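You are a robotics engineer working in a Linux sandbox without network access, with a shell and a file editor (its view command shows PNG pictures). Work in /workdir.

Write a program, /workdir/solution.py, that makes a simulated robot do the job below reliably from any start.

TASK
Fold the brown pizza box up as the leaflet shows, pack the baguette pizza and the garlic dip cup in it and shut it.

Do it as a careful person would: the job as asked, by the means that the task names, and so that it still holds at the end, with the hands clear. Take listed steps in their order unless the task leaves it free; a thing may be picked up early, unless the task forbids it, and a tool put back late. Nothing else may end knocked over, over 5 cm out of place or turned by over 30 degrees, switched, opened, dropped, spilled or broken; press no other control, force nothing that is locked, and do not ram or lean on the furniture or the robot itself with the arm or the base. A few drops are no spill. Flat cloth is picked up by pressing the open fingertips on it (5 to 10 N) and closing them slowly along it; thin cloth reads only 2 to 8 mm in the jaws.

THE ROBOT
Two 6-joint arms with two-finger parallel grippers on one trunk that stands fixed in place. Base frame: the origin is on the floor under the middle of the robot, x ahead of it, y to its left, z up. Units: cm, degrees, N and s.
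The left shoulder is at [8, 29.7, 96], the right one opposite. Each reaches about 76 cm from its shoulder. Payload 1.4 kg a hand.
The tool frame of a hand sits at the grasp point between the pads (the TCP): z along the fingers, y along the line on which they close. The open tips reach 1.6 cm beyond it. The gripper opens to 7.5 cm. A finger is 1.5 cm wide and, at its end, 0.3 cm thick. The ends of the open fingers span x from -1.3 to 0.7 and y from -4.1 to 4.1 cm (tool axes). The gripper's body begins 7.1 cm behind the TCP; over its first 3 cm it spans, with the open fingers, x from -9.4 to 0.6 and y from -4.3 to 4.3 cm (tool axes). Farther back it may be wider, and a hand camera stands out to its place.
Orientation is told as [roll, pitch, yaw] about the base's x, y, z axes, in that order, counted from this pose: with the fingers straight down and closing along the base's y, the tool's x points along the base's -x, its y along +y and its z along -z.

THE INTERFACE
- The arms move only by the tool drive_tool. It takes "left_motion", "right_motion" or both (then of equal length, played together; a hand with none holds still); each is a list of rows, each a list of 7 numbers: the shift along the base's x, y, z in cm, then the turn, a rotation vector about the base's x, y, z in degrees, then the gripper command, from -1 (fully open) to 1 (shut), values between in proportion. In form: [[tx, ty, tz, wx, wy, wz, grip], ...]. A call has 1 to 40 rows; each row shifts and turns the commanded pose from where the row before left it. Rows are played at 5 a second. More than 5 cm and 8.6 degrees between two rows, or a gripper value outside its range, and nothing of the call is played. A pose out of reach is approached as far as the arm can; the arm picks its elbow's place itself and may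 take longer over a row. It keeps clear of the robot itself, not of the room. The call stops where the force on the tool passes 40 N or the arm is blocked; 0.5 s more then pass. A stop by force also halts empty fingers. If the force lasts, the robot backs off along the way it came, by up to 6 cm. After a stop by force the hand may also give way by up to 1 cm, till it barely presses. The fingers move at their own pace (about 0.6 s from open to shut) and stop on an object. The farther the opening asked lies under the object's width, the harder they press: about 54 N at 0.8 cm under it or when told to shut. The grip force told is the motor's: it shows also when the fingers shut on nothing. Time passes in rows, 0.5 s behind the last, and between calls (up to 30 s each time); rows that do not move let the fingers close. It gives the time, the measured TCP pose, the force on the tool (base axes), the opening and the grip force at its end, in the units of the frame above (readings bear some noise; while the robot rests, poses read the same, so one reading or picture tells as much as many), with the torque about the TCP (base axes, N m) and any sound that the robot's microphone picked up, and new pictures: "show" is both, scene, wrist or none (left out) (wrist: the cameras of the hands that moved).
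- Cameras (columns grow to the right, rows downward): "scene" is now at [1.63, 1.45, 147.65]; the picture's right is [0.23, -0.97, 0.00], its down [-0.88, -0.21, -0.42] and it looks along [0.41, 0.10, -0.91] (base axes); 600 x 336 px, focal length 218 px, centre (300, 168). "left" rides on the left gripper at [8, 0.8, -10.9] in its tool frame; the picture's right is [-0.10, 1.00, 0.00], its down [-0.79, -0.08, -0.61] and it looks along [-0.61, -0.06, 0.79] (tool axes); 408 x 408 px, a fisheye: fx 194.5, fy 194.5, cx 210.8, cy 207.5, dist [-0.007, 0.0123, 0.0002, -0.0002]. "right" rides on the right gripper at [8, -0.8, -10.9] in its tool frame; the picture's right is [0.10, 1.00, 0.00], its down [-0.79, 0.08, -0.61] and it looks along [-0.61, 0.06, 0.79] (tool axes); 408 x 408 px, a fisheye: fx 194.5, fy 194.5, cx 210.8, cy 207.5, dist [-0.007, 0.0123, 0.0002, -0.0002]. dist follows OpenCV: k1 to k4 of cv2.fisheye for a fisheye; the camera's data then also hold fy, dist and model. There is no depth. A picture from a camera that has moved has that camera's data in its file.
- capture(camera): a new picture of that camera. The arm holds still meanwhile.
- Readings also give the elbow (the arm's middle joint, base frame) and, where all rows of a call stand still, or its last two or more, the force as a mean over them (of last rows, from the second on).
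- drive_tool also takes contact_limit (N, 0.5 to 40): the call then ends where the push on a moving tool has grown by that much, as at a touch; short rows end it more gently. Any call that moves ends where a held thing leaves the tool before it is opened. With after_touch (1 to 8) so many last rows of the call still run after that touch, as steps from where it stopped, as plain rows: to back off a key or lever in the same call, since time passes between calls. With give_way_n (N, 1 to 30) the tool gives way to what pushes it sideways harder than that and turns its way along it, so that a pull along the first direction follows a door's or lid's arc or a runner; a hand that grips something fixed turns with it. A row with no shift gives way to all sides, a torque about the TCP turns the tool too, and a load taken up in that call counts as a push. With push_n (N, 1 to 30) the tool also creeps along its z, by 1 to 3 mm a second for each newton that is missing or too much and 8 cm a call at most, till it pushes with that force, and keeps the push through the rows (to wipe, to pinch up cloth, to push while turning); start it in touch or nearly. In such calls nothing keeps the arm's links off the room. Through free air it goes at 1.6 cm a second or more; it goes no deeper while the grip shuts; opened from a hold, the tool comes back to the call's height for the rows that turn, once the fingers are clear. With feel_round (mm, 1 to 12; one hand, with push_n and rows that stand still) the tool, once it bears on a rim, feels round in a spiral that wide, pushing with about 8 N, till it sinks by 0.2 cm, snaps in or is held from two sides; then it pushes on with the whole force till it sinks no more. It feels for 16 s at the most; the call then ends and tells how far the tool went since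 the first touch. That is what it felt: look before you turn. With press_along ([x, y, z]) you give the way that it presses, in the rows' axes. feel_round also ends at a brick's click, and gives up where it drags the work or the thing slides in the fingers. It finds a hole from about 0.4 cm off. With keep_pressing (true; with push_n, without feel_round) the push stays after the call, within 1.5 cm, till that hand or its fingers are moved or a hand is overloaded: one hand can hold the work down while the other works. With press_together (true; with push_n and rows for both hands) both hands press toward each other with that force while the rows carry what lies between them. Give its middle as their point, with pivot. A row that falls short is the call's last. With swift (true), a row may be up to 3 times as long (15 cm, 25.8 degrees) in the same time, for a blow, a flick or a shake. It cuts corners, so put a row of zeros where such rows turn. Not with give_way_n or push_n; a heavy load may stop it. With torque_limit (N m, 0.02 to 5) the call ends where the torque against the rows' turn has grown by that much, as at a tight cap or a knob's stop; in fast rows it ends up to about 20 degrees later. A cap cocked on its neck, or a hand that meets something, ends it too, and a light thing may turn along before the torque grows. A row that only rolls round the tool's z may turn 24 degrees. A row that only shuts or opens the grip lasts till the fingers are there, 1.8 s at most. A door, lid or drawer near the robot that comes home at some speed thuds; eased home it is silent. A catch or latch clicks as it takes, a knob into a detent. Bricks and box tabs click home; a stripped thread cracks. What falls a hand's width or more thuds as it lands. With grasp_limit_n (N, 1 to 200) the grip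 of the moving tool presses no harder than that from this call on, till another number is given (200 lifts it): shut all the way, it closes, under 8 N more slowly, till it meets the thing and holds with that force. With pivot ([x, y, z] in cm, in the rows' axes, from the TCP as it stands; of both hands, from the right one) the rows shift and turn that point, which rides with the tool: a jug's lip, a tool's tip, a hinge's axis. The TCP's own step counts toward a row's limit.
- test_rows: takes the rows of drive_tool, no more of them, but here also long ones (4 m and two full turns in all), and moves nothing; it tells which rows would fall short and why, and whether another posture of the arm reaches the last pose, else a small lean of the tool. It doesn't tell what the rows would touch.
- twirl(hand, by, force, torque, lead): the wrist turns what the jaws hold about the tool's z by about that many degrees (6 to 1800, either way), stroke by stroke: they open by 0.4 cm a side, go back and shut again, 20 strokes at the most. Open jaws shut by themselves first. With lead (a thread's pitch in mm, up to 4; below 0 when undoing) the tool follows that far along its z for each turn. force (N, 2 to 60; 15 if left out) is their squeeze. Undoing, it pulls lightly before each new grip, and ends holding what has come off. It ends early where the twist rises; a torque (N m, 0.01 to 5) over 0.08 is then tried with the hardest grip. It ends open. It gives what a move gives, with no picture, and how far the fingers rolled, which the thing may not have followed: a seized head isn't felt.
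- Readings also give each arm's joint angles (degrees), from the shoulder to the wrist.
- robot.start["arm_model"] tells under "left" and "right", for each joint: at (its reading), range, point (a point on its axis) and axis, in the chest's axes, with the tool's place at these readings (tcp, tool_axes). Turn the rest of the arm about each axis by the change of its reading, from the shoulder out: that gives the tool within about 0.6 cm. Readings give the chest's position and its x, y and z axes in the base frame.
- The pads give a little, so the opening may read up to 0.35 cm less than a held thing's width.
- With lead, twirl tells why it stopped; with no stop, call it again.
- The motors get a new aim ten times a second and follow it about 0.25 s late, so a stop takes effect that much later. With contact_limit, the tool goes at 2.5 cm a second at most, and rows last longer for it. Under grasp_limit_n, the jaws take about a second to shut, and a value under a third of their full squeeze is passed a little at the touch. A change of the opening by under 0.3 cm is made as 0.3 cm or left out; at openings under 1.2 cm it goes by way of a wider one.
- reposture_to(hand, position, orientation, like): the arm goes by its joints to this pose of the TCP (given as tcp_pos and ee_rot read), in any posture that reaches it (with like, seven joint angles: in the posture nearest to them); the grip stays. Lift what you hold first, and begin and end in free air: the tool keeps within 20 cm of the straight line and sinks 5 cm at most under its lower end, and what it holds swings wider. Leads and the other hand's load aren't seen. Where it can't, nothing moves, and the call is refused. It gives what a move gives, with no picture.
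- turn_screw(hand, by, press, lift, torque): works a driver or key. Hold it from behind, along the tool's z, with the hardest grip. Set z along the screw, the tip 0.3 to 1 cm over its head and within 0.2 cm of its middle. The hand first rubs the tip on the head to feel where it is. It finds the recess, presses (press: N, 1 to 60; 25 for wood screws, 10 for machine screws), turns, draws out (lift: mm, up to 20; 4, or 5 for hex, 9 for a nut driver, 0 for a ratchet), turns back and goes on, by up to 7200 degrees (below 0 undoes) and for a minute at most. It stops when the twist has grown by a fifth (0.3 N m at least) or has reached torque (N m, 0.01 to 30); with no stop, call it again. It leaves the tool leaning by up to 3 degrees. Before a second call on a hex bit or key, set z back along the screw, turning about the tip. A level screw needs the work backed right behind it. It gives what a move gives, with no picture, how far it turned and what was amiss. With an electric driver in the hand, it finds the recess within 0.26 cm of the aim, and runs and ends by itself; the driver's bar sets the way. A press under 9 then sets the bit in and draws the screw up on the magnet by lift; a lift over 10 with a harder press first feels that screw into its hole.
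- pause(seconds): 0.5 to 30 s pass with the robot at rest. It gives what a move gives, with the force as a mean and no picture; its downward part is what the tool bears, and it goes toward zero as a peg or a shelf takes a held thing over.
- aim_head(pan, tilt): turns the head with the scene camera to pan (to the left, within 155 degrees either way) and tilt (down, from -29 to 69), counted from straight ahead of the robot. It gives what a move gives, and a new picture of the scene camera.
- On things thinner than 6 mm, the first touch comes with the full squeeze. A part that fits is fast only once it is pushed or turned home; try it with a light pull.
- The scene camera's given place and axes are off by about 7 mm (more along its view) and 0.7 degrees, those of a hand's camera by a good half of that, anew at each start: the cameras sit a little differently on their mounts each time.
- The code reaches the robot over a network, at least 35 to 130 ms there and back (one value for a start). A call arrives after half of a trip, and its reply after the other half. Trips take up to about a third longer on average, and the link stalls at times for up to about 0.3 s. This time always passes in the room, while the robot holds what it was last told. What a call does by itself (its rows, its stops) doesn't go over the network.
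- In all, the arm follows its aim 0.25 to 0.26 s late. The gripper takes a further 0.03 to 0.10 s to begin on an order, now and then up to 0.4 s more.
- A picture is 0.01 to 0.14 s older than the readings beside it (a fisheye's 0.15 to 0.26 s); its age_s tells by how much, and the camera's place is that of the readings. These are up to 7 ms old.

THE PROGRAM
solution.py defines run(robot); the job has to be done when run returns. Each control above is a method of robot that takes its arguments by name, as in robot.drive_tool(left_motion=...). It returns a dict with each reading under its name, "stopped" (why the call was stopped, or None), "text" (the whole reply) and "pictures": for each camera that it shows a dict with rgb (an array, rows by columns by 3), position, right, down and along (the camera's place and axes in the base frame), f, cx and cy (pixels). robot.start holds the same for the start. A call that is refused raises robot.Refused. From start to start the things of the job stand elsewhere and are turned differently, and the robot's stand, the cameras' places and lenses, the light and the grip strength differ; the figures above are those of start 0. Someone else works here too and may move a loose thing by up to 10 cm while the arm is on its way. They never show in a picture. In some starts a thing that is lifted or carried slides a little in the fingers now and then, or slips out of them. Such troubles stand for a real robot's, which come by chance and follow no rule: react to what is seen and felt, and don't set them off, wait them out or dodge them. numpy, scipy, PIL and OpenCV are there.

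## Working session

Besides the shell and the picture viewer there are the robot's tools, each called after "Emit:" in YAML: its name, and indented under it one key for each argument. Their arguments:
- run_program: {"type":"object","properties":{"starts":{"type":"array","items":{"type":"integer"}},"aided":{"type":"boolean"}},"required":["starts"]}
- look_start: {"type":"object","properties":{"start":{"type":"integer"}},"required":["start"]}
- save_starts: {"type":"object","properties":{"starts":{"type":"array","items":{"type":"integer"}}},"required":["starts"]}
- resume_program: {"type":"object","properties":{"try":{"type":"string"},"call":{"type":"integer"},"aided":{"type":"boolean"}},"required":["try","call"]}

Start 0 reads:
t: 0.0
left_tcp_pos: [29.33, 26.5, 99.65]
left_ee_rot: [0.2, 0.0, 0.1]
left_force: [-0.6, 0.4, 0.3]
left_ft_torque: [0.04, -0.01, 0.0]
left_gripper_width: 7.51
left_grasp_force: 0.0
left_joint angles: [7.3, 1.7, 0.0, 99.1, 79.2, 90.2, 7.4]
left_elbow: [8.79, 29.59, 122.41]
right_tcp_pos: [30.65, -37.89, 94.77]
right_ee_rot: [-0.5, 0.1, -0.2]
right_force: [0.9, -0.1, -0.1]
right_ft_torque: [0.04, -0.05, 0.04]
right_gripper_width: 7.51
right_grasp_force: 0.1
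right_joint angles: [-14.9, 6.8, 0.0, 104.8, 68.4, 90.5, -14.7]
right_elbow: [10.91, -31.31, 122.2]
chest position: [-0.01, 0.0, 95.98]
chest axes: [[1.0, 0.0, 0.0], [0.0, 1.0, 0.0], [0.0, 0.0, 1.0]]
head pan, tilt: [13.1, 65.1]
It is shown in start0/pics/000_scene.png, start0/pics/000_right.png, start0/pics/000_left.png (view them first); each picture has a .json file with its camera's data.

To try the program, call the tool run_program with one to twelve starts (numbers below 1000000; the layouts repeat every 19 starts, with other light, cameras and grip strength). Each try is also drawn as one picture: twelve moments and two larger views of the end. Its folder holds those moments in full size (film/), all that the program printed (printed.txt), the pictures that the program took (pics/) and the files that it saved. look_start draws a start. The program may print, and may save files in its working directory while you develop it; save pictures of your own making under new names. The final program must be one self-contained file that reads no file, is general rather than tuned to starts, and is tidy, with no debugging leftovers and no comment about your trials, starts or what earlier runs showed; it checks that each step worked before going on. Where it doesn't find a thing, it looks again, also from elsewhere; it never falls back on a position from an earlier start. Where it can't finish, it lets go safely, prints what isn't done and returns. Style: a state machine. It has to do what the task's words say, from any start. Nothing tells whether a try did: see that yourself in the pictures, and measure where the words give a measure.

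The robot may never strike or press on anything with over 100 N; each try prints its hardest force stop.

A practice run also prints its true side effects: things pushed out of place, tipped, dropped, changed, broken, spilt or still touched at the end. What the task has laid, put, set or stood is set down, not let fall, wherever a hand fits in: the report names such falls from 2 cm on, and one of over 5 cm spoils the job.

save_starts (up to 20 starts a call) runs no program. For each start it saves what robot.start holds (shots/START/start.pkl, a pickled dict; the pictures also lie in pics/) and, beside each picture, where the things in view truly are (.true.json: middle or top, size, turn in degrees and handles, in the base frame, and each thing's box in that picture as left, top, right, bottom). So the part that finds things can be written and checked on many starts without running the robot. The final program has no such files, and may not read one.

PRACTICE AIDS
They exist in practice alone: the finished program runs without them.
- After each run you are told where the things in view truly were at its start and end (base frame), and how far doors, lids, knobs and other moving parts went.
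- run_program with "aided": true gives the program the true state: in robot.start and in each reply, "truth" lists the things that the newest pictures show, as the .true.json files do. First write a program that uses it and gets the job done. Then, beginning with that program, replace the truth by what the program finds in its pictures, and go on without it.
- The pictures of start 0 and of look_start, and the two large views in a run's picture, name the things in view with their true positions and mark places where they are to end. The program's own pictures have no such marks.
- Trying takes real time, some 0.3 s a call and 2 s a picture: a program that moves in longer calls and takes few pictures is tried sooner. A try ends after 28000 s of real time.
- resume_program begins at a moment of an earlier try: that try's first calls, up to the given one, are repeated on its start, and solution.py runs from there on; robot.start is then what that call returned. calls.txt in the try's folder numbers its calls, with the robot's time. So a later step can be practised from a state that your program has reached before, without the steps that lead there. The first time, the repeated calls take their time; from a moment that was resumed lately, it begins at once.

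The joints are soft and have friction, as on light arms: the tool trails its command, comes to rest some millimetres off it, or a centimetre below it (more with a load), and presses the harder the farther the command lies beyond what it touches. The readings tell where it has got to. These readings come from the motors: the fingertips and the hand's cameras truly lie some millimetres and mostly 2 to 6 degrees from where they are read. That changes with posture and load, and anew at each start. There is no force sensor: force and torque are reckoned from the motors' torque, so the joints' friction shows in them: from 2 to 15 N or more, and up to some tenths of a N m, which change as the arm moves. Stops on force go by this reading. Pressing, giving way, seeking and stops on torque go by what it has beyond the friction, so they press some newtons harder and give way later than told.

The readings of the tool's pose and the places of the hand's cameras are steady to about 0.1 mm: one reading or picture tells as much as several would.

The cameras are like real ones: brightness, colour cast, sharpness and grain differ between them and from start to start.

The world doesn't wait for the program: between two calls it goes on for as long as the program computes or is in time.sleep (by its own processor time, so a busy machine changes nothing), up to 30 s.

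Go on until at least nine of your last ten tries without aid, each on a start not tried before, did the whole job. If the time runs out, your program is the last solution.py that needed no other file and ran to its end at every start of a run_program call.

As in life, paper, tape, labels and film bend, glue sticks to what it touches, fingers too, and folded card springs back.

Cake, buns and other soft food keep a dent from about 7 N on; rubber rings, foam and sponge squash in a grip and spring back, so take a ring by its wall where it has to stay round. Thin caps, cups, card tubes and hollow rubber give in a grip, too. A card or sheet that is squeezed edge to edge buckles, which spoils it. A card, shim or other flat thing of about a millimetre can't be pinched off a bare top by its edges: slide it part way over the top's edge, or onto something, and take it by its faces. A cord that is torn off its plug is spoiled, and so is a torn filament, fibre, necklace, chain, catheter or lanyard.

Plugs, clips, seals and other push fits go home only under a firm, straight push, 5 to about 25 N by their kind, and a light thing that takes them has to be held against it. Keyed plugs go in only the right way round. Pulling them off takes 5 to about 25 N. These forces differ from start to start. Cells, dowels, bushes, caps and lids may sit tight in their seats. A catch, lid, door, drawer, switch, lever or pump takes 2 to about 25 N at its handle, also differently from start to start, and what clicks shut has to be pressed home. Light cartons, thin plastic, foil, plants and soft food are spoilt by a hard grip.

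```bash
cd /workdir; ls -laR . | head -50; cat start0/pics/*.json; nproc; free -g; python3 -c "import cv2, numpy, scipy; print(cv2.__version__, numpy.__version__, scipy.__version__)"; python3 --version; pip list 2>/dev/null
```

```text
.:
total 16
drwxr-xr-x  4 agent agent 4096 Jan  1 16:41 .
drwxr-xr-x 22 root  root  4096 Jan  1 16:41 ..
drwxr-xr-x  2 agent agent 4096 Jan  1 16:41 pics
drwxr-xr-x  3 agent agent 4096 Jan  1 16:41 start0

./pics:
total 8
drwxr-xr-x 2 agent agent 4096 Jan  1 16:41 .
drwxr-xr-x 4 agent agent 4096 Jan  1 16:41 ..

./start0:
total 12
drwxr-xr-x 3 agent agent 4096 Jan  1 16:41 .
drwxr-xr-x 4 agent agent 4096 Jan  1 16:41 ..
drwxr-xr-x 2 agent agent 4096 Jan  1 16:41 pics

./start0/pics:
total 800
drwxr-xr-x 2 agent agent   4096 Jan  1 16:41 .
drwxr-xr-x 3 agent agent   4096 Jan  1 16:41 ..
-rw-r--r-- 1 agent agent    271 Jan  1  1970 000_left.json
-rw-r--r-- 1 agent agent 260299 Jan  1  1970 000_left.png
-rw-r--r-- 1 agent agent    273 Jan  1  1970 000_right.json
-rw-r--r-- 1 agent agent 214905 Jan  1  1970 000_right.png
-rw-r--r-- 1 agent agent    193 Jan  1  1970 000_scene.json
-rw-r--r-- 1 agent agent 316913 Jan  1  1970 000_scene.png
{"position": [21.32, 27.26, 110.5], "right": [0.0969, 0.9953, 0.0039], "down": [0.7873, -0.0791, 0.6115], "along": [0.609, -0.0563, -0.7912], "f": 194.5, "cx": 210.8, "cy": 207.5, "fy": 194.5, "dist": [-0.007, 0.0123, 0.0002, -0.0002], "model": "fisheye", "age_s": 0.244}{"position": [22.63, -38.71, 105.66], "right": [-0.092, 0.9957, -0.0088], "down": [0.7888, 0.0782, 0.6096], "along": [0.6078, 0.0492, -0.7926], "f": 194.5, "cx": 210.8, "cy": 207.5, "fy": 194.5, "dist": [-0.007, 0.0123, 0.0002, -0.0002], "model": "fisheye", "age_s": 0.227}{"position": [1.63, 1.45, 147.65], "right": [0.2263, -0.9741, 0.0], "down":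 [-0.8836, -0.2052, -0.421], "along": [0.4101, 0.0952, -0.9071], "f": 218.1, "cx": 300.0, "cy": 168.0, "age_s": 0.048}2
               total        used        free      shared  buff/cache   available
Mem:               3           0           3           0           0           3
Swap:              0           0           0
4.12.0 2.3.5 1.16.1
Python 3.13.15
```

View /workdir/start0/pics/000_scene.png

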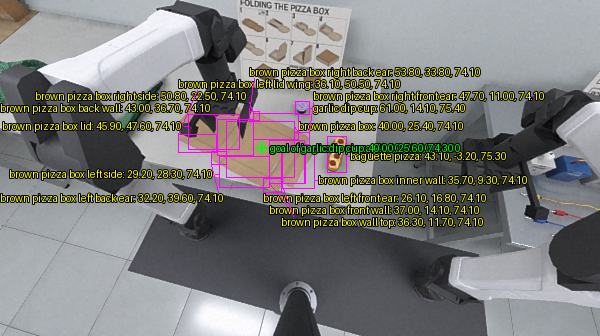

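View /workdir/start0/pics/000_right.png

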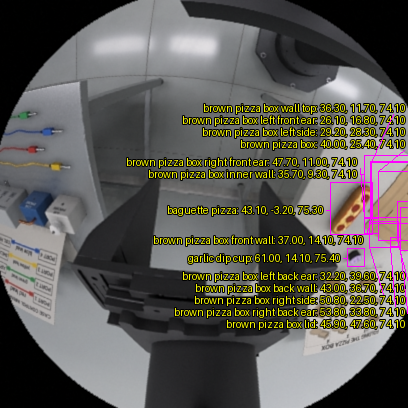

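View /workdir/start0/pics/000_left.png

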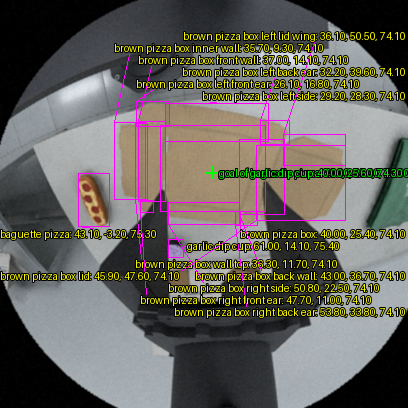

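Emit:
save_starts:
  starts: [0,1,2,3,4,5,6,7,8,9,10,11,12,13,14,15,16,17,18]

```text
shots/0: start.pkl, pics/000_scene.true.json, pics/000_right.true.json, pics/000_left.true.json
shots/1: start.pkl, pics/000_scene.true.json, pics/000_right.true.json, pics/000_left.true.json
shots/2: start.pkl, pics/000_scene.true.json, pics/000_right.true.json, pics/000_left.true.json
shots/3: start.pkl, pics/000_scene.true.json, pics/000_right.true.json, pics/000_left.true.json
shots/4: start.pkl, pics/000_scene.true.json, pics/000_right.true.json, pics/000_left.true.json
shots/5: start.pkl, pics/000_scene.true.json, pics/000_right.true.json, pics/000_left.true.json
shots/6: start.pkl, pics/000_scene.true.json, pics/000_right.true.json, pics/000_left.true.json
shots/7: start.pkl, pics/000_scene.true.json, pics/000_right.true.json, pics/000_left.true.json
shots/8: start.pkl, pics/000_scene.true.json, pics/000_right.true.json, pics/000_left.true.json
shots/9: start.pkl, pics/000_scene.true.json, pics/000_right.true.json, pics/000_left.true.json
shots/10: start.pkl, pics/000_scene.true.json, pics/000_right.true.json, pics/000_left.true.json
shots/11: start.pkl, pics/000_scene.true.json, pics/000_right.true.json, pics/000_left.true.json
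shots/12: start.pkl, pics/000_scene.true.json, pics/000_right.true.json, pics/000_left.true.json
shots/13: start.pkl, pics/000_scene.true.json, pics/000_right.true.json, pics/000_left.true.json
shots/14: start.pkl, pics/000_scene.true.json, pics/000_right.true.json, pics/000_left.true.json
shots/15: start.pkl, pics/000_scene.true.json, pics/000_right.true.json, pics/000_left.true.json
shots/16: start.pkl, pics/000_scene.true.json, pics/000_right.true.json, pics/000_left.true.json
shots/17: start.pkl, pics/000_scene.true.json, pics/000_right.true.json, pics/000_left.true.json
shots/18: start.pkl, pics/000_scene.true.json, pics/000_right.true.json, pics/000_left.true.json
```

```bash
cd /workdir; ls shots/0 shots/0/pics; cat shots/0/pics/000_scene.true.json; python3 -c "
import pickle
d=pickle.load(open('shots/0/start.pkl','rb'))
for k,v in d.items():
    if k=='pictures':
        for c,p in v.items(): print(c,{a:(b if a!='rgb' else b.shape) for a,b in p.items()})
    else: print(k,':',v)
"
```

```text
shots/0:
pics
start.pkl

shots/0/pics:
000_left.json
000_left.png
000_left.true.json
000_right.json
000_right.png
000_right.true.json
000_scene.json
000_scene.png
000_scene.true.json
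{"time_s": 0.0, "things": [{"name": "brown pizza box", "centre": [40.0, 25.4, 74.1], "size": [18.1, 19.1, 0.3], "yaw": -15.0, "tilt": 0, "foot_top_z": [74.0, 74.3], "box": [226, 121, 294, 177]}, {"name": "baguette pizza", "centre": [43.1, -3.2, 75.3], "size": [15.0, 5.2, 2.6], "yaw": -5.0, "tilt": 0, "foot_top_z": [74.0, 76.6], "box": [327, 136, 346, 172]}, {"name": "brown pizza box inside", "top": [40.0, 25.6, 74.3], "size": [15.4, 15.4], "yaw": -15.0}, {"name": "garlic dip cup", "centre": [61.0, 14.1, 75.4], "size": [5.4, 5.4, 2.9], "yaw": 53.0, "tilt": 0, "foot_top_z": [74.0, 76.9], "box": [295, 101, 309, 114]}, {"name": "brown pizza box left side", "centre": [29.2, 28.3, 74.1], "moves": "turns", "axis": [0.26, 0.97, 0.0], "pivot": [31.3, 27.8, 74.1], "now": 0.0, "shut_open": [90.0, 0.0], "box": [219, 156, 269, 187]}, {"name": "brown pizza box left front ear", "centre": [26.1, 16.8, 74.1], "handles": [[26.4, 14.6, 74.1]], "moves": "turns", "axis": [-0.97, 0.26, 0.0], "pivot": [26.7, 19.4, 74.1], "now": -0.0, "shut_open": [90.0, 0.0], "box": [263, 178, 281, 192]}, {"name": "brown pizza box left back ear", "centre": [32.2, 39.6, 74.1], "handles": [[33.5, 41.1, 74.1]], "moves": "turns", "axis": [0.97, -0.26, 0.0], "pivot": [31.5, 37.3, 74.1], "now": 0.0, "shut_open": [90.0, 0.0], "box": [211, 151, 226, 164]}, {"name": "brown pizza box front wall", "centre": [37.0, 14.1, 74.1], "moves": "turns", "axis": [-0.97, 0.26, 0.0], "pivot": [37.5, 16.2, 74.1], "now": -0.0, "shut_open": [90.0, 0.0], "box": [269, 140, 304, 183]}, {"name": "brown pizza box wall top", "centre": [36.3, 11.7, 74.1], "moves": "turns", "axis": [-0.97, 0.26, 0.0], "pivot": [36.4, 12.0, 74.1], "now": 0.0, "shut_open": [90.0, 0.0], "box": [281, 145, 305, 183]}, {"name": "brown pizza box back wall", "centre":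 [43.0, 36.7, 74.1], "moves": "turns", "axis": [0.97, -0.26, 0.0], "pivot": [42.5, 34.7, 74.1], "now": -0.0, "shut_open": [90.0, 0.0], "box": [217, 119, 253, 155]}, {"name": "brown pizza box inner wall", "centre": [35.7, 9.3, 74.1], "handles": [[35.3, 8.1, 74.1]], "moves": "turns", "axis": [-0.97, 0.26, 0.0], "pivot": [36.2, 11.4, 74.1], "now": 0.0, "shut_open": [90.0, 0.0], "box": [282, 146, 314, 188]}, {"name": "brown pizza box right side", "centre": [50.8, 22.5, 74.1], "moves": "turns", "axis": [-0.26, -0.97, 0.0], "pivot": [48.7, 23.1, 74.1], "now": 0.0, "shut_open": [90.0, 0.0], "box": [253, 113, 298, 139]}, {"name": "brown pizza box right front ear", "centre": [47.7, 11.0, 74.1], "handles": [[46.8, 9.1, 74.1]], "moves": "turns", "axis": [-0.97, 0.26, 0.0], "pivot": [48.5, 13.6, 74.1], "now": -0.0, "shut_open": [90.0, 0.0], "box": [294, 132, 309, 144]}, {"name": "brown pizza box left lid wing", "centre": [36.1, 50.5, 74.1], "handles": [[35.3, 51.7, 74.1]], "moves": "turns", "axis": [0.26, 0.97, 0.0], "pivot": [37.6, 49.8, 74.1], "now": 0.0, "shut_open": [90.0, 0.0], "box": [178, 134, 216, 152]}, {"name": "brown pizza box right back ear", "centre": [53.8, 33.8, 74.1], "handles": [[53.9, 35.6, 74.1]], "moves": "turns", "axis": [0.97, -0.26, 0.0], "pivot": [53.3, 31.4, 74.1], "now": 0.0, "shut_open": [90.0, 0.0], "box": [249, 111, 259, 120]}, {"name": "brown pizza box lid", "centre": [45.9, 47.6, 74.1], "moves": "turns", "axis": [0.97, -0.26, 0.0], "pivot": [43.6, 38.8, 74.1], "now": 0.0, "shut_open": [90.0, 0.0], "box": [188, 114, 239, 149]}]}stopped : None
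text : t: 0.0
left_tcp_pos: [29.33, 26.5, 99.65]
left_ee_rot: [0.2, 0.0, 0.1]
left_force: [-0.6, 0.4, 0.3]
left_ft_torque: [0.04, -0.01, 0.0]
left_gripper_width: 7.51
left_grasp_force: 0.0
left_joint angles: [7.3, 1.7, 0.0, 99.1, 79.2, 90.2, 7.4]
left_elbow: [8.79, 29.59, 122.41]
right_tcp_pos: [30.65, -37.89, 94.77]
right_ee_rot: [-0.5, 0.1, -0.2]
right_force: [0.9, -0.1, -0.1]
right_ft_torque: [0.04, -0.05, 0.04]
right_gripper_width: 7.51
right_grasp_force: 0.1
right_joint angles: [-14.9, 6.8, 0.0, 104.8, 68.4, 90.5, -14.7]
right_elbow: [10.91, -31.31, 122.2]
chest position: [-0.01, 0.0, 95.98]
chest axes: [[1.0, 0.0, 0.0], [0.0, 1.0, 0.0], [0.0, 0.0, 1.0]]
head pan, tilt: [13.1, 65.1]
t : 0.0
left_tcp_pos : [29.33, 26.5, 99.65]
left_ee_rot : [0.2, 0.0, 0.1]
left_force : [-0.6, 0.4, 0.3]
left_ft_torque : [0.04, -0.01, 0.0]
left_gripper_width : 7.51
left_grasp_force : 0.0
left_joint angles : [7.3, 1.7, 0.0, 99.1, 79.2, 90.2, 7.4]
left_elbow : [8.79, 29.59, 122.41]
right_tcp_pos : [30.65, -37.89, 94.77]
right_ee_rot : [-0.5, 0.1, -0.2]
right_force : [0.9, -0.1, -0.1]
right_ft_torque : [0.04, -0.05, 0.04]
right_gripper_width : 7.51
right_grasp_force : 0.1
right_joint angles : [-14.9, 6.8, 0.0, 104.8, 68.4, 90.5, -14.7]
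right_elbow : [10.91, -31.31, 122.2]
chest position : [-0.01, 0.0, 95.98]
chest axes : [[1.0, 0.0, 0.0], [0.0, 1.0, 0.0], [0.0, 0.0, 1.0]]
head pan, tilt : [13.1, 65.1]
scene {'position': array([  1.63,   1.45, 147.65]), 'right': array([ 0.2263, -0.9741,  0.    ]), 'down': array([-0.8836, -0.2052, -0.421 ]), 'along': array([ 0.4101,  0.0952, -0.9071]), 'f': 218.1, 'cx': 300.0, 'cy': 168.0, 'age_s': 0.048, 'rgb': (336, 600, 3)}
right {'position': array([ 22.63, -38.71, 105.66]), 'right': array([-0.092 ,  0.9957, -0.0088]), 'down': array([0.7888, 0.0782, 0.6096]), 'along': array([ 0.6078,  0.0492, -0.7926]), 'f': 194.5, 'cx': 210.8, 'cy': 207.5, 'fy': 194.5, 'dist': array([-0.007 ,  0.0123,  0.0002, -0.0002]), 'model': 'fisheye', 'age_s': 0.227, 'rgb': (408, 408, 3)}
left {'position': array([ 21.32,  27.26, 110.5 ]), 'right': array([0.0969, 0.9953, 0.0039]), 'down': array([ 0.7873, -0.0791,  0.6115]), 'along': array([ 0.609 , -0.0563, -0.7912]), 'f': 194.5, 'cx': 210.8, 'cy': 207.5, 'fy': 194.5, 'dist': array([-0.007 ,  0.0123,  0.0002, -0.0002]), 'model': 'fisheye', 'age_s': 0.244, 'rgb': (408, 408, 3)}
arm_model : {'left': {'at': [7.33, 1.74, 0.0, 99.1, 79.22, 90.22, 7.43], 'range': [[-148.0, 173.0], [-88.0, 118.0], [0.0, 0.0], [2.0, 175.0], [-88.0, 88.0], [2.0, 178.0], [-118.0, 118.0]], 'point': [[6.0, 30.0, -4.09], [7.98, 29.74, 0.0], [7.98, 29.74, 0.0], [8.78, 29.64, 26.39], [33.76, 26.43, 27.67], [37.67, 25.93, 20.27], [33.75, 26.44, 16.74]], 'axis': [[0.0, 0.0, -1.0], [0.1276, 0.9918, 0.0], [0.0, 0.0, 0.0], [0.1276, 0.9918, 0.0], [0.1276, 0.9918, 0.0], [0.9918, -0.1276, -0.0012], [0.0007, -0.0039, 1.0]], 'slides': [False, False, False, False, False, False, False], 'tcp': [29.34, 26.49, 3.65], 'tool_axes': [[-1.0, -0.0018, 0.0007], [-0.0018, 1.0, 0.0039], [-0.0007, 0.0039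, -1.0]]}, 'right': {'at': [-14.91, 6.77, 0.0, 104.81, 68.43, 90.54, -14.67], 'range': [[-148.0, 173.0], [-88.0, 118.0], [0.0, 0.0], [2.0, 175.0], [-88.0, 88.0], [2.0, 178.0], [-118.0, 118.0]], 'point': [[6.0, -30.0, -4.09], [7.93, -30.51, 0.0], [7.93, -30.51, 0.0], [10.94, -31.31, 26.22], [35.09, -37.75, 22.79], [38.9, -38.76, 15.39], [35.08, -37.78, 11.86]], 'axis': [[0.0, 0.0, 1.0], [0.2574, 0.9663, 0.0], [0.0, 0.0, 0.0], [0.2574, 0.9663, 0.0], [0.2574, 0.9663, 0.0], [-0.9663, 0.2574, 0.0001], [-0.0025, -0.0091, -1.0]], 'slides': [False, False, False, False, False, False, False], 'tcp': [30.65, -37.88, -1.23], 'tool_axes': [[-1.0, 0.0043, 0.0025], [0.0042, 1.0, -0.0091], [-0.0025, -0.0091, -1.0]]}}
```

```bash
cd /workdir; mkdir -p view; cat > show.py <<'E'
import sys, cv2, numpy as np
def up(p,s=2,crop=None):
    im=cv2.imread(p)
    if crop: im=im[crop[1]:crop[3],crop[0]:crop[2]]
    return cv2.resize(im,None,fx=s,fy=s,interpolation=cv2.INTER_CUBIC)
if __name__=='__main__':
    crop=[int(a) for a in sys.argv[3:7]] if len(sys.argv)>3 else None
    cv2.imwrite('view/a.png',up(sys.argv[1],float(sys.argv[2]),crop))
E
python3 - <<'E'
import pickle,cv2,numpy as np,json
for s in range(19):
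    d=pickle.load(open(f'shots/{s}/start.pkl','rb'))
    T={}
    for c in ('scene','left','right'):
        for t in json.load(open(f'shots/{s}/pics/000_{c}.true.json'))['things']: T[t['name']]=t
    b=T['brown pizza box'];p=T.get('baguette pizza',{});c=T.get('garlic dip cup',{})
    print(s,b['centre'],b['size'],b['yaw'],'|',p.get('centre'),p.get('size'),p.get('yaw'),'|',c.get('centre'),c.get('size'),len(T), d['left_tcp_pos'], d['right_tcp_pos'], d['head pan, tilt'])
ims=[cv2.imread(f'shots/{s}/pics/000_scene.png') for s in range(19)]
ims.append(ims[0]*0)
cv2.imwrite('view/all1.png',np.vstack([np.hstack(ims[i*3:i*3+3]) for i in range(3)]))
cv2.imwrite('view/all2.png',np.vstack([np.hstack(ims[9+i*3:9+i*3+3]) for i in range(3)]))
cv2.imwrite('view/a.png',cv2.resize(ims[0],None,fx=3,fy=3,interpolation=cv2.INTER_CUBIC))
E
```

```text
0 [40.0, 25.4, 74.1] [18.1, 19.1, 0.3] -15.0 | [43.1, -3.2, 75.3] [15.0, 5.2, 2.6] -5.0 | [61.0, 14.1, 75.4] [5.4, 5.4, 2.9] 16 [29.33, 26.5, 99.65] [30.65, -37.89, 94.77] [13.1, 65.1]
1 [48.4, 15.7, 74.1] [18.1, 19.1, 0.3] -8.0 | [40.5, -15.4, 75.3] [15.0, 5.2, 2.6] 47.0 | [66.9, -14.9, 75.4] [5.4, 5.4, 2.9] 16 [34.56, 18.88, 95.16] [34.24, -50.58, 95.17] [18.6, 54.3]
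2 [39.1, 21.7, 74.1] [18.1, 19.1, 0.3] 15.0 | [30.0, -1.8, 75.3] [15.0, 5.2, 2.6] -38.0 | [57.3, -10.7, 75.4] [5.4, 5.4, 2.9] 16 [34.84, 25.12, 95.25] [28.85, -42.52, 95.16] [16.1, 68.8]
3 [36.3, 5.9, 74.1] [18.1, 19.1, 0.3] -15.0 | [29.3, -15.7, 75.3] [15.0, 5.2, 2.6] -175.0 | [60.7, -15.1, 75.4] [5.4, 5.4, 2.9] 16 [26.81, 5.52, 95.18] [38.6, -21.42, 95.06] [-14.3, 63.0]
4 [43.1, 31.6, 74.1] [18.1, 19.1, 0.3] 9.0 | [40.6, -1.4, 75.3] [15.0, 5.2, 2.6] 18.0 | [59.2, -0.3, 75.4] [5.4, 5.4, 2.9] 16 [31.02, 31.07, 100.88] [30.94, -37.65, 94.96] [39.0, 60.4]
5 [47.3, 13.3, 74.1] [18.1, 19.1, 0.3] -17.0 | [43.9, -8.4, 75.3] [15.0, 5.2, 2.6] 144.0 | [64.3, -4.7, 75.4] [5.4, 5.4, 2.9] 16 [35.33, 17.88, 94.98] [34.8, -49.25, 94.9] [-4.2, 52.8]
6 [42.1, 22.4, 74.1] [18.1, 19.1, 0.3] 25.0 | [37.0, -10.3, 75.3] [15.0, 5.2, 2.6] 50.0 | [60.5, -10.5, 75.4] [5.4, 5.4, 2.9] 16 [32.27, 22.86, 100.77] [36.61, -46.43, 94.86] [4.3, 55.7]
7 [40.7, 20.2, 74.1] [18.1, 19.1, 0.3] 25.0 | [38.6, -3.0, 75.3] [15.0, 5.2, 2.6] 3.0 | [39.2, -15.0, 75.4] [5.4, 5.4, 2.9] 16 [29.93, 25.45, 100.83] [29.15, -41.79, 95.13] [10.0, 61.2]
8 [39.1, -6.2, 74.1] [18.1, 19.1, 0.3] 11.0 | [56.2, -26.1, 75.3] [15.0, 5.2, 2.6] 13.0 | [60.8, -9.1, 75.4] [5.4, 5.4, 2.9] 16 [27.09, 3.5, 95.2] [29.83, -25.74, 95.17] [-2.5, 55.3]
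9 [43.5, 11.6, 74.1] [18.1, 19.1, 0.3] -3.0 | [38.4, -13.2, 75.3] [15.0, 5.2, 2.6] -17.0 | [60.5, -10.7, 75.4] [5.4, 5.4, 2.9] 16 [29.75, 15.27, 99.08] [31.82, -10.19, 95.2] [14.7, 62.7]
10 [34.5, 10.6, 74.1] [18.1, 19.1, 0.3] -26.0 | [28.2, -17.6, 75.3] [15.0, 5.2, 2.6] -13.0 | [45.2, -21.9, 75.4] [5.4, 5.4, 2.9] 16 [25.88, 8.47, 101.11] [35.15, -17.97, 95.14] [3.4, 68.8]
11 [39.0, 11.9, 74.1] [18.1, 19.1, 0.3] -16.0 | [40.6, -14.3, 75.3] [15.0, 5.2, 2.6] 107.0 | [65.2, -0.1, 75.4] [5.4, 5.4, 2.9] 16 [29.49, 15.63, 97.42] [34.73, -49.76, 95.04] [20.2, 60.8]
12 [48.6, 17.3, 74.1] [18.1, 19.1, 0.3] -16.0 | [46.9, -7.4, 75.3] [15.0, 5.2, 2.6] -160.0 | [65.4, 2.3, 75.4] [5.4, 5.4, 2.9] 16 [32.53, 22.55, 97.87] [28.73, -42.33, 99.21] [7.7, 56.3]
13 [43.5, 12.5, 74.1] [18.1, 19.1, 0.3] 3.0 | [39.5, -15.5, 75.3] [15.0, 5.2, 2.6] 109.0 | [62.0, -10.5, 75.4] [5.4, 5.4, 2.9] 16 [35.94, 16.4, 95.14] [26.01, -46.18, 101.1] [12.2, 59.5]
14 [42.3, 7.5, 74.1] [18.1, 19.1, 0.3] 5.0 | [42.9, -18.7, 75.3] [15.0, 5.2, 2.6] 151.0 | [59.8, -13.9, 75.4] [5.4, 5.4, 2.9] 16 [31.57, 11.03, 95.2] [33.49, -20.83, 97.86] [8.7, 68.8]
15 [38.2, 20.7, 74.1] [18.1, 19.1, 0.3] 2.0 | [28.8, -8.0, 75.3] [15.0, 5.2, 2.6] -141.0 | [46.4, -4.7, 75.4] [5.4, 5.4, 2.9] 16 [29.27, 26.34, 97.5] [37.52, -44.94, 94.95] [-1.7, 58.6]
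16 [45.1, 22.0, 74.1] [18.1, 19.1, 0.3] 18.0 | [49.3, -10.5, 75.3] [15.0, 5.2, 2.6] 20.0 | [52.3, -1.1, 75.4] [5.4, 5.4, 2.9] 16 [36.69, 22.36, 95.16] [29.35, -41.52, 95.08] [24.2, 63.8]
17 [42.3, 20.7, 74.1] [18.1, 19.1, 0.3] 12.0 | [34.1, -9.8, 75.3] [15.0, 5.2, 2.6] 177.0 | [59.6, -11.3, 75.4] [5.4, 5.4, 2.9] 16 [32.97, 21.76, 95.28] [28.79, -42.29, 98.42] [9.0, 67.7]
18 [51.8, 13.3, 74.1] [18.1, 19.1, 0.3] 23.0 | [61.2, -16.1, 75.3] [15.0, 5.2, 2.6] -153.0 | [42.5, -14.6, 75.4] [5.4, 5.4, 2.9] 16 [35.36, 17.48, 95.14] [32.25, -52.85, 95.11] [-5.8, 59.2]
```

View /workdir/view/a.png

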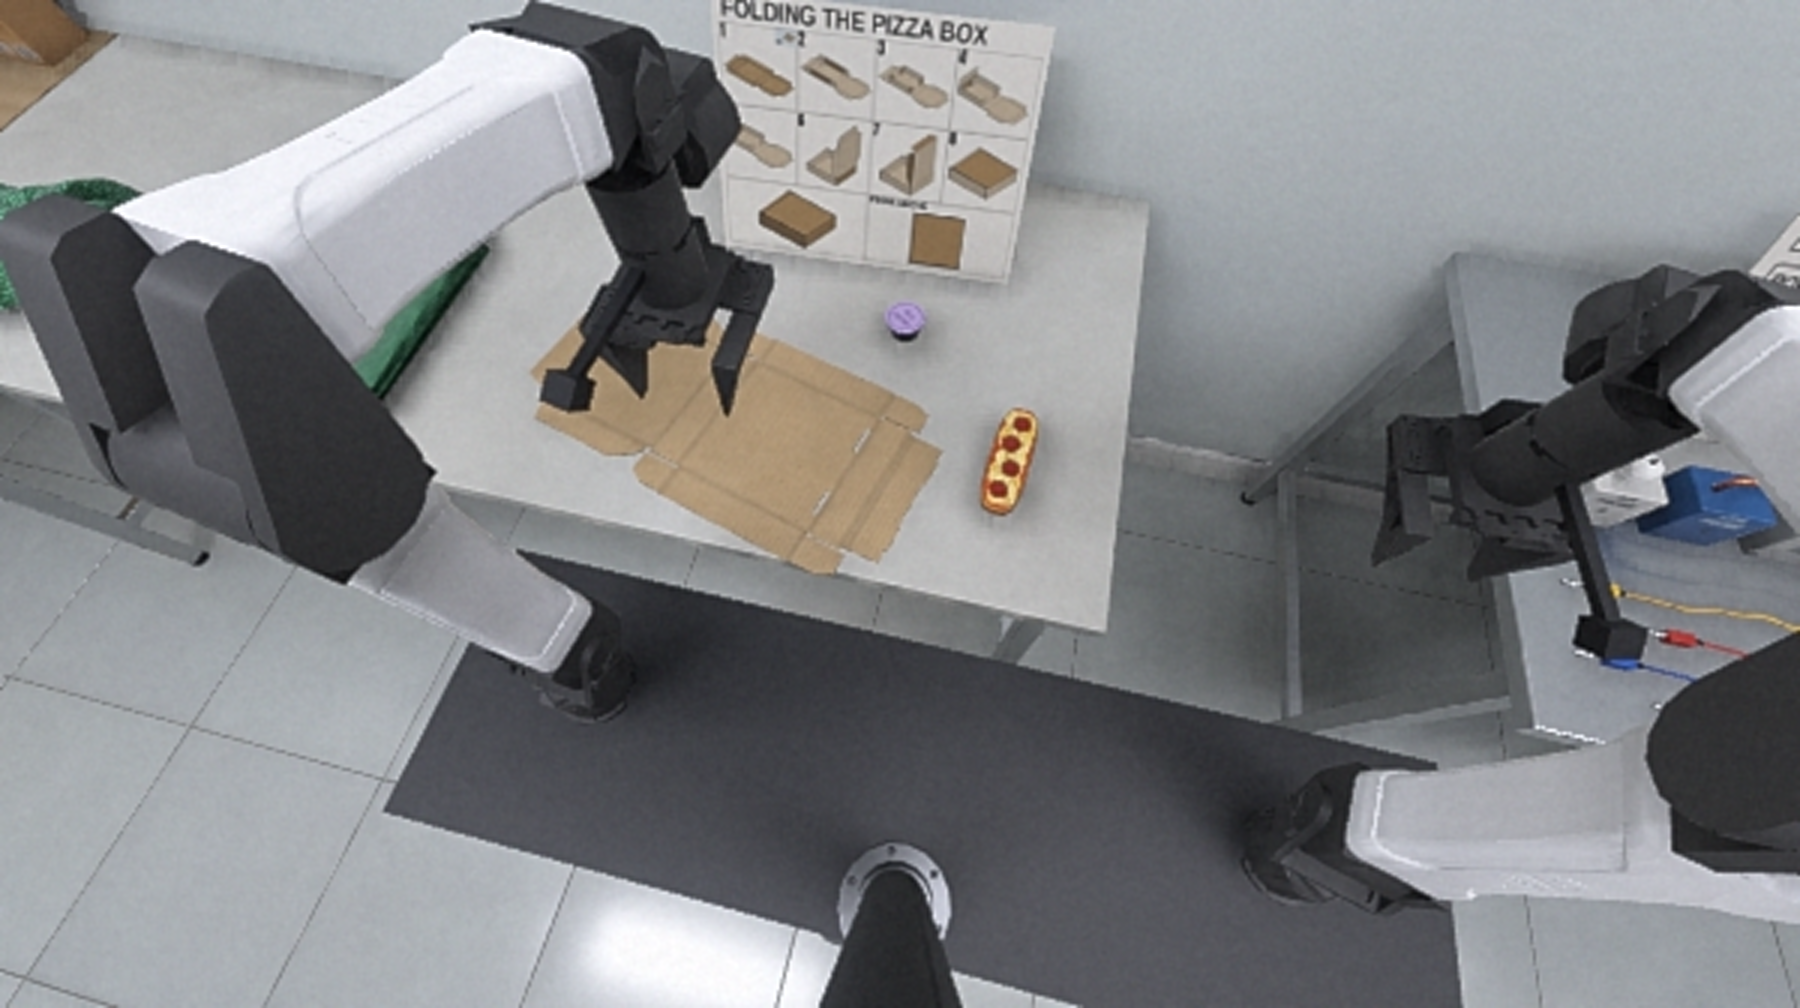

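View /workdir/view/all1.png

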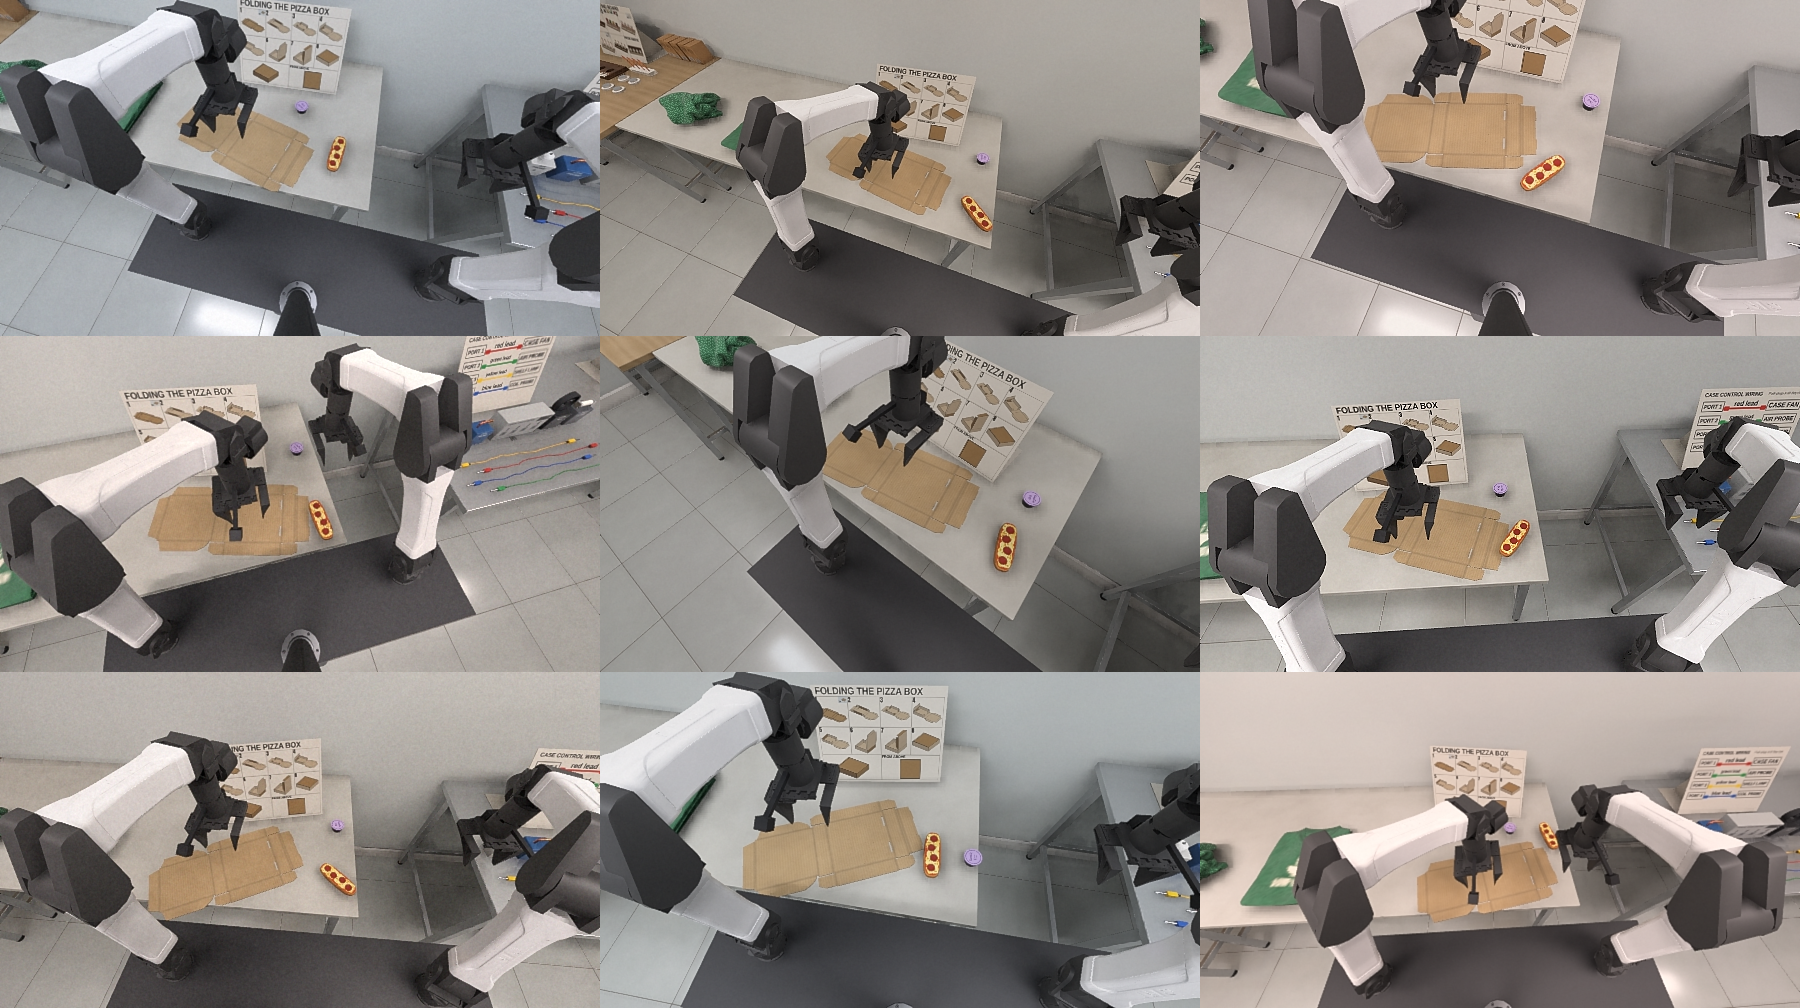

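View /workdir/view/all2.png

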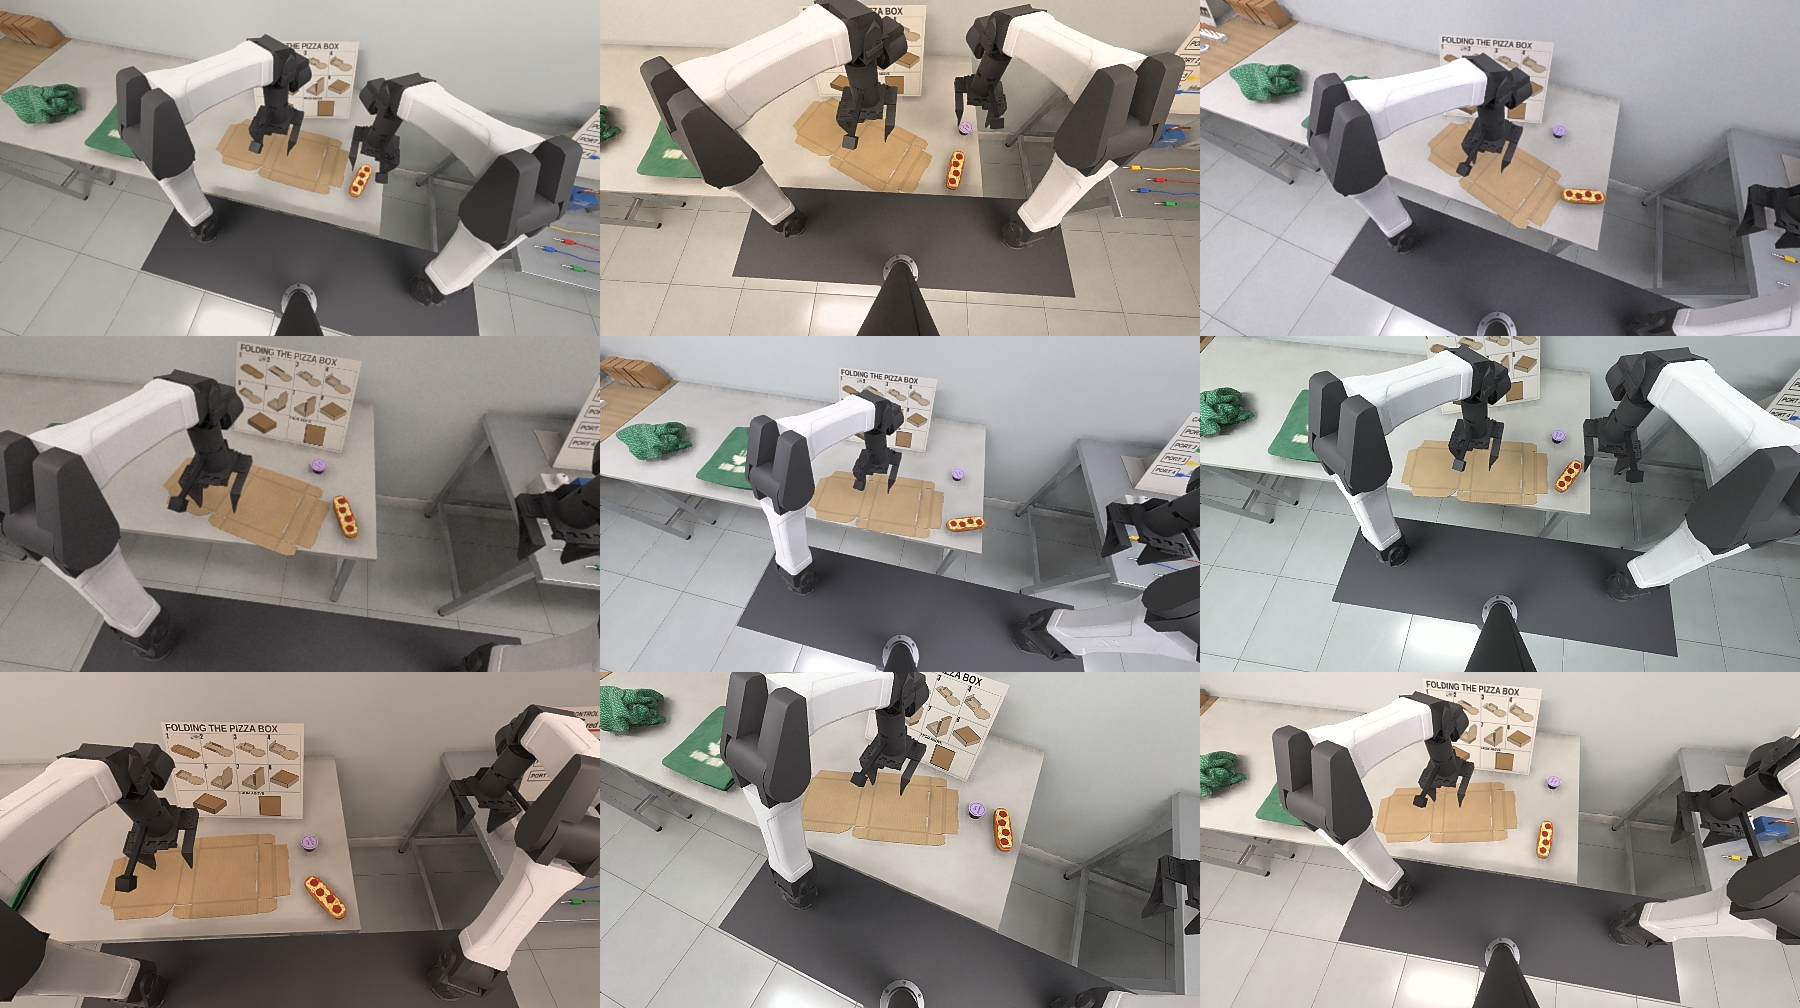

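```bash
cd /workdir; python3 - <<'E'
import json
for s in (0,7,13):
    T={}
    for c in ('scene','left','right'):
        for t in json.load(open(f'shots/{s}/pics/000_{c}.true.json'))['things']: T[t['name']]=t
    import numpy as np
    b=T['brown pizza box']; y=np.radians(b['yaw']); R=np.array([[np.cos(y),np.sin(y)],[-np.sin(y),np.cos(y)]]); c=np.array(b['centre'][:2])
    for n,t in T.items():
        f=lambda p: np.round(R@(np.array(p[:2])-c),2)
        print(n, f(t.get('centre',t.get('top'))), 'pivot',f(t['pivot']) if 'pivot' in t else '', 'h',[f(h) for h in t.get('handles',[])])
E
cat > lib.py <<'E'
import numpy as np, cv2, time
from scipy.spatial.transform import Rotation as Rot
R0=np.diag([-1.,1,-1])
def rpy2R(r): return Rot.from_euler('xyz',r,degrees=True).as_matrix()@R0
def R2rpy(R): return Rot.from_matrix(R@R0.T).as_euler('xyz',degrees=True)
E
cat > solution.py <<'E'
import numpy as np, cv2, time, pickle
from scipy.spatial.transform import Rotation as Rot
R0=np.diag([-1.,1,-1])
def rpy2R(r): return Rot.from_euler('xyz',r,degrees=True).as_matrix()@R0
def R2rpy(R): return Rot.from_matrix(R@R0.T).as_euler('xyz',degrees=True)
def run(robot):
    s=robot.start
    cmd={h:[np.array(s[h+'_tcp_pos']),rpy2R(s[h+'_ee_rot'])] for h in('left','right')}
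    def go(h,p,rpy,g=-1,show='wrist'):
        p=np.array(p,float);R=rpy2R(rpy)
        d=p-cmd[h][0];w=Rot.from_matrix(R@cmd[h][1].T).as_rotvec(degrees=True)
        n=int(max(np.linalg.norm(d)/3,np.linalg.norm(w)/7))+1
        rows=[[*(d/n),*(w/n),g]]*n+[[0,0,0,0,0,0,g]]*3
        print(robot.test_rows(**{h+'_motion':rows})['text'])
        r=robot.drive_tool(**{h+'_motion':rows},show=show)
        cmd[h]=[p,R]
        print('CMD',p,rpy);print(r['text'])
        return r
    go('left',[40,27,96],[0,-30,0],show='both')
    go('left',[55,25,98],[0,-40,0],show='both')
    go('left',[62,25,98],[0,-40,0],show='both')
    go('left',[62,32,96],[0,-40,0])
    go('left',[62,18,96],[0,-40,0])
    go('left',[42,20,85],[0,20,0],g=1,show='both')
    go('left',[38,12,82],[0,20,0],g=1,show='both')
    go('left',[42,38,85],[0,20,0],g=1,show='both')
    go('left',[20,50,100],[0,0,0],g=1,show='both')
    print(robot.aim_head(pan=25,tilt=55)['text'])
    print([a for a in dir(robot) if not a.startswith('_')])
E
```

```text
brown pizza box [0. 0.] pivot  h []
baguette pizza [ 10.4  -26.82] pivot  h []
brown pizza box inside [-0.05  0.19] pivot  h []
garlic dip cup [23.21 -5.48] pivot  h []
brown pizza box left side [-1.118e+01  1.000e-02] pivot [-9.02  0.07] h []
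brown pizza box left front ear [-11.2 -11.9] pivot [-11.29  -9.24] h [array([-10.34, -13.95])]
brown pizza box left back ear [-11.21  11.7 ] pivot [-11.29   9.29] h [array([-10.34,  13.48])]
brown pizza box front wall [  0.03 -11.69] pivot [-0.03 -9.53] h []
brown pizza box wall top [ -0.03 -14.19] pivot [-1.000e-02 -1.388e+01] h []
brown pizza box back wall [-0.03 11.69] pivot [0.01 9.63] h []
brown pizza box inner wall [ 1.000e-02 -1.666e+01] pivot [ -0.05 -14.51] h [array([ -0.06, -17.93])]
brown pizza box right side [ 1.118e+01 -1.000e-02] pivot [9.   0.03] h []
brown pizza box right front ear [ 11.16 -11.92] pivot [11.26 -9.2 ] h [array([ 10.79, -13.98])]
brown pizza box left lid wing [-10.26  23.24] pivot [-8.63 22.95] h [array([-11.35,  24.19])]
brown pizza box right back ear [11.16 11.69] pivot [11.29  9.24] h [array([10.79, 13.45])]
brown pizza box lid [-0.05 22.97] pivot [1.000e-02 1.388e+01] h []
brown pizza box [0. 0.] pivot  h []
baguette pizza [-11.71 -20.14] pivot  h []
brown pizza box inside [-0.01  0.22] pivot  h []
garlic dip cup [-16.24 -31.27] pivot  h []
brown pizza box left back ear [-11.19  11.73] pivot [-11.22   9.31] h [array([-10.26,  13.5 ])]
brown pizza box back wall [ 0.08 11.77] pivot [0.05 9.58] h []
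brown pizza box left side [-11.23   0.05] pivot [-9.13  0.06] h []
brown pizza box left lid wing [-10.21  23.3 ] pivot [-8.46 23.03] h [array([-11.22,  24.21])]
brown pizza box lid [ 0.09 22.91] pivot [ 0.07 13.87] h []
brown pizza box right back ear [11.27 11.63] pivot [11.34  9.17] h [array([10.82, 13.49])]
brown pizza box right side [11.23 -0.05] pivot [ 9.04 -0.02] h []
brown pizza box left front ear [-11.26 -11.85] pivot [-11.34  -9.17] h [array([-10.45, -13.89])]
brown pizza box front wall [ -0.04 -11.68] pivot [-0.05 -9.58] h []
brown pizza box right lid wing [10.37 23.19] pivot [ 8.68 22.87] h [array([11.37, 24.16])]
brown pizza box wall top [ -0.1  -14.18] pivot [ -0.16 -13.83] h []
brown pizza box lid flap [ 0.15 33.69] pivot [ 0.15 32.04] h [array([ 0.17, 34.68])]
brown pizza box [0. 0.] pivot  h []
baguette pizza [ -5.46 -27.75] pivot  h []
brown pizza box inside [0.01 0.1 ] pivot  h []
garlic dip cup [ 17.27 -23.94] pivot  h []
brown pizza box left side [-1.122e+01 -1.000e-02] pivot [-9.01 -0.03] h []
brown pizza box left back ear [-11.21  11.6 ] pivot [-11.23   9.2 ] h [array([-10.31,  13.46])]
brown pizza box back wall [1.000e-02 1.172e+01] pivot [-0.    9.51] h []
brown pizza box left front ear [-11.24 -11.93] pivot [-11.3   -9.22] h [array([-10.35, -14.08])]
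brown pizza box front wall [-1.000e-02 -1.172e+01] pivot [-0.   -9.61] h []
brown pizza box left lid wing [-10.3   23.17] pivot [-8.61 22.88] h [array([-11.25,  24.12])]
brown pizza box right side [1.122e+01 1.000e-02] pivot [ 9.01 -0.07] h []
brown pizza box lid [ 0.   22.93] pivot [ 0.02 13.82] h []
brown pizza box right back ear [11.22 11.63] pivot [11.3   9.22] h [array([10.82, 13.45])]
brown pizza box wall top [ -0.04 -14.22] pivot [ -0.03 -13.92] h []
brown pizza box inner wall [  0.02 -16.72] pivot [ -0.06 -14.52] h [array([ -0.04, -18.02])]
brown pizza box right front ear [ 11.19 -12.  ] pivot [11.23 -9.3 ] h [array([ 10.78, -14.08])]
```

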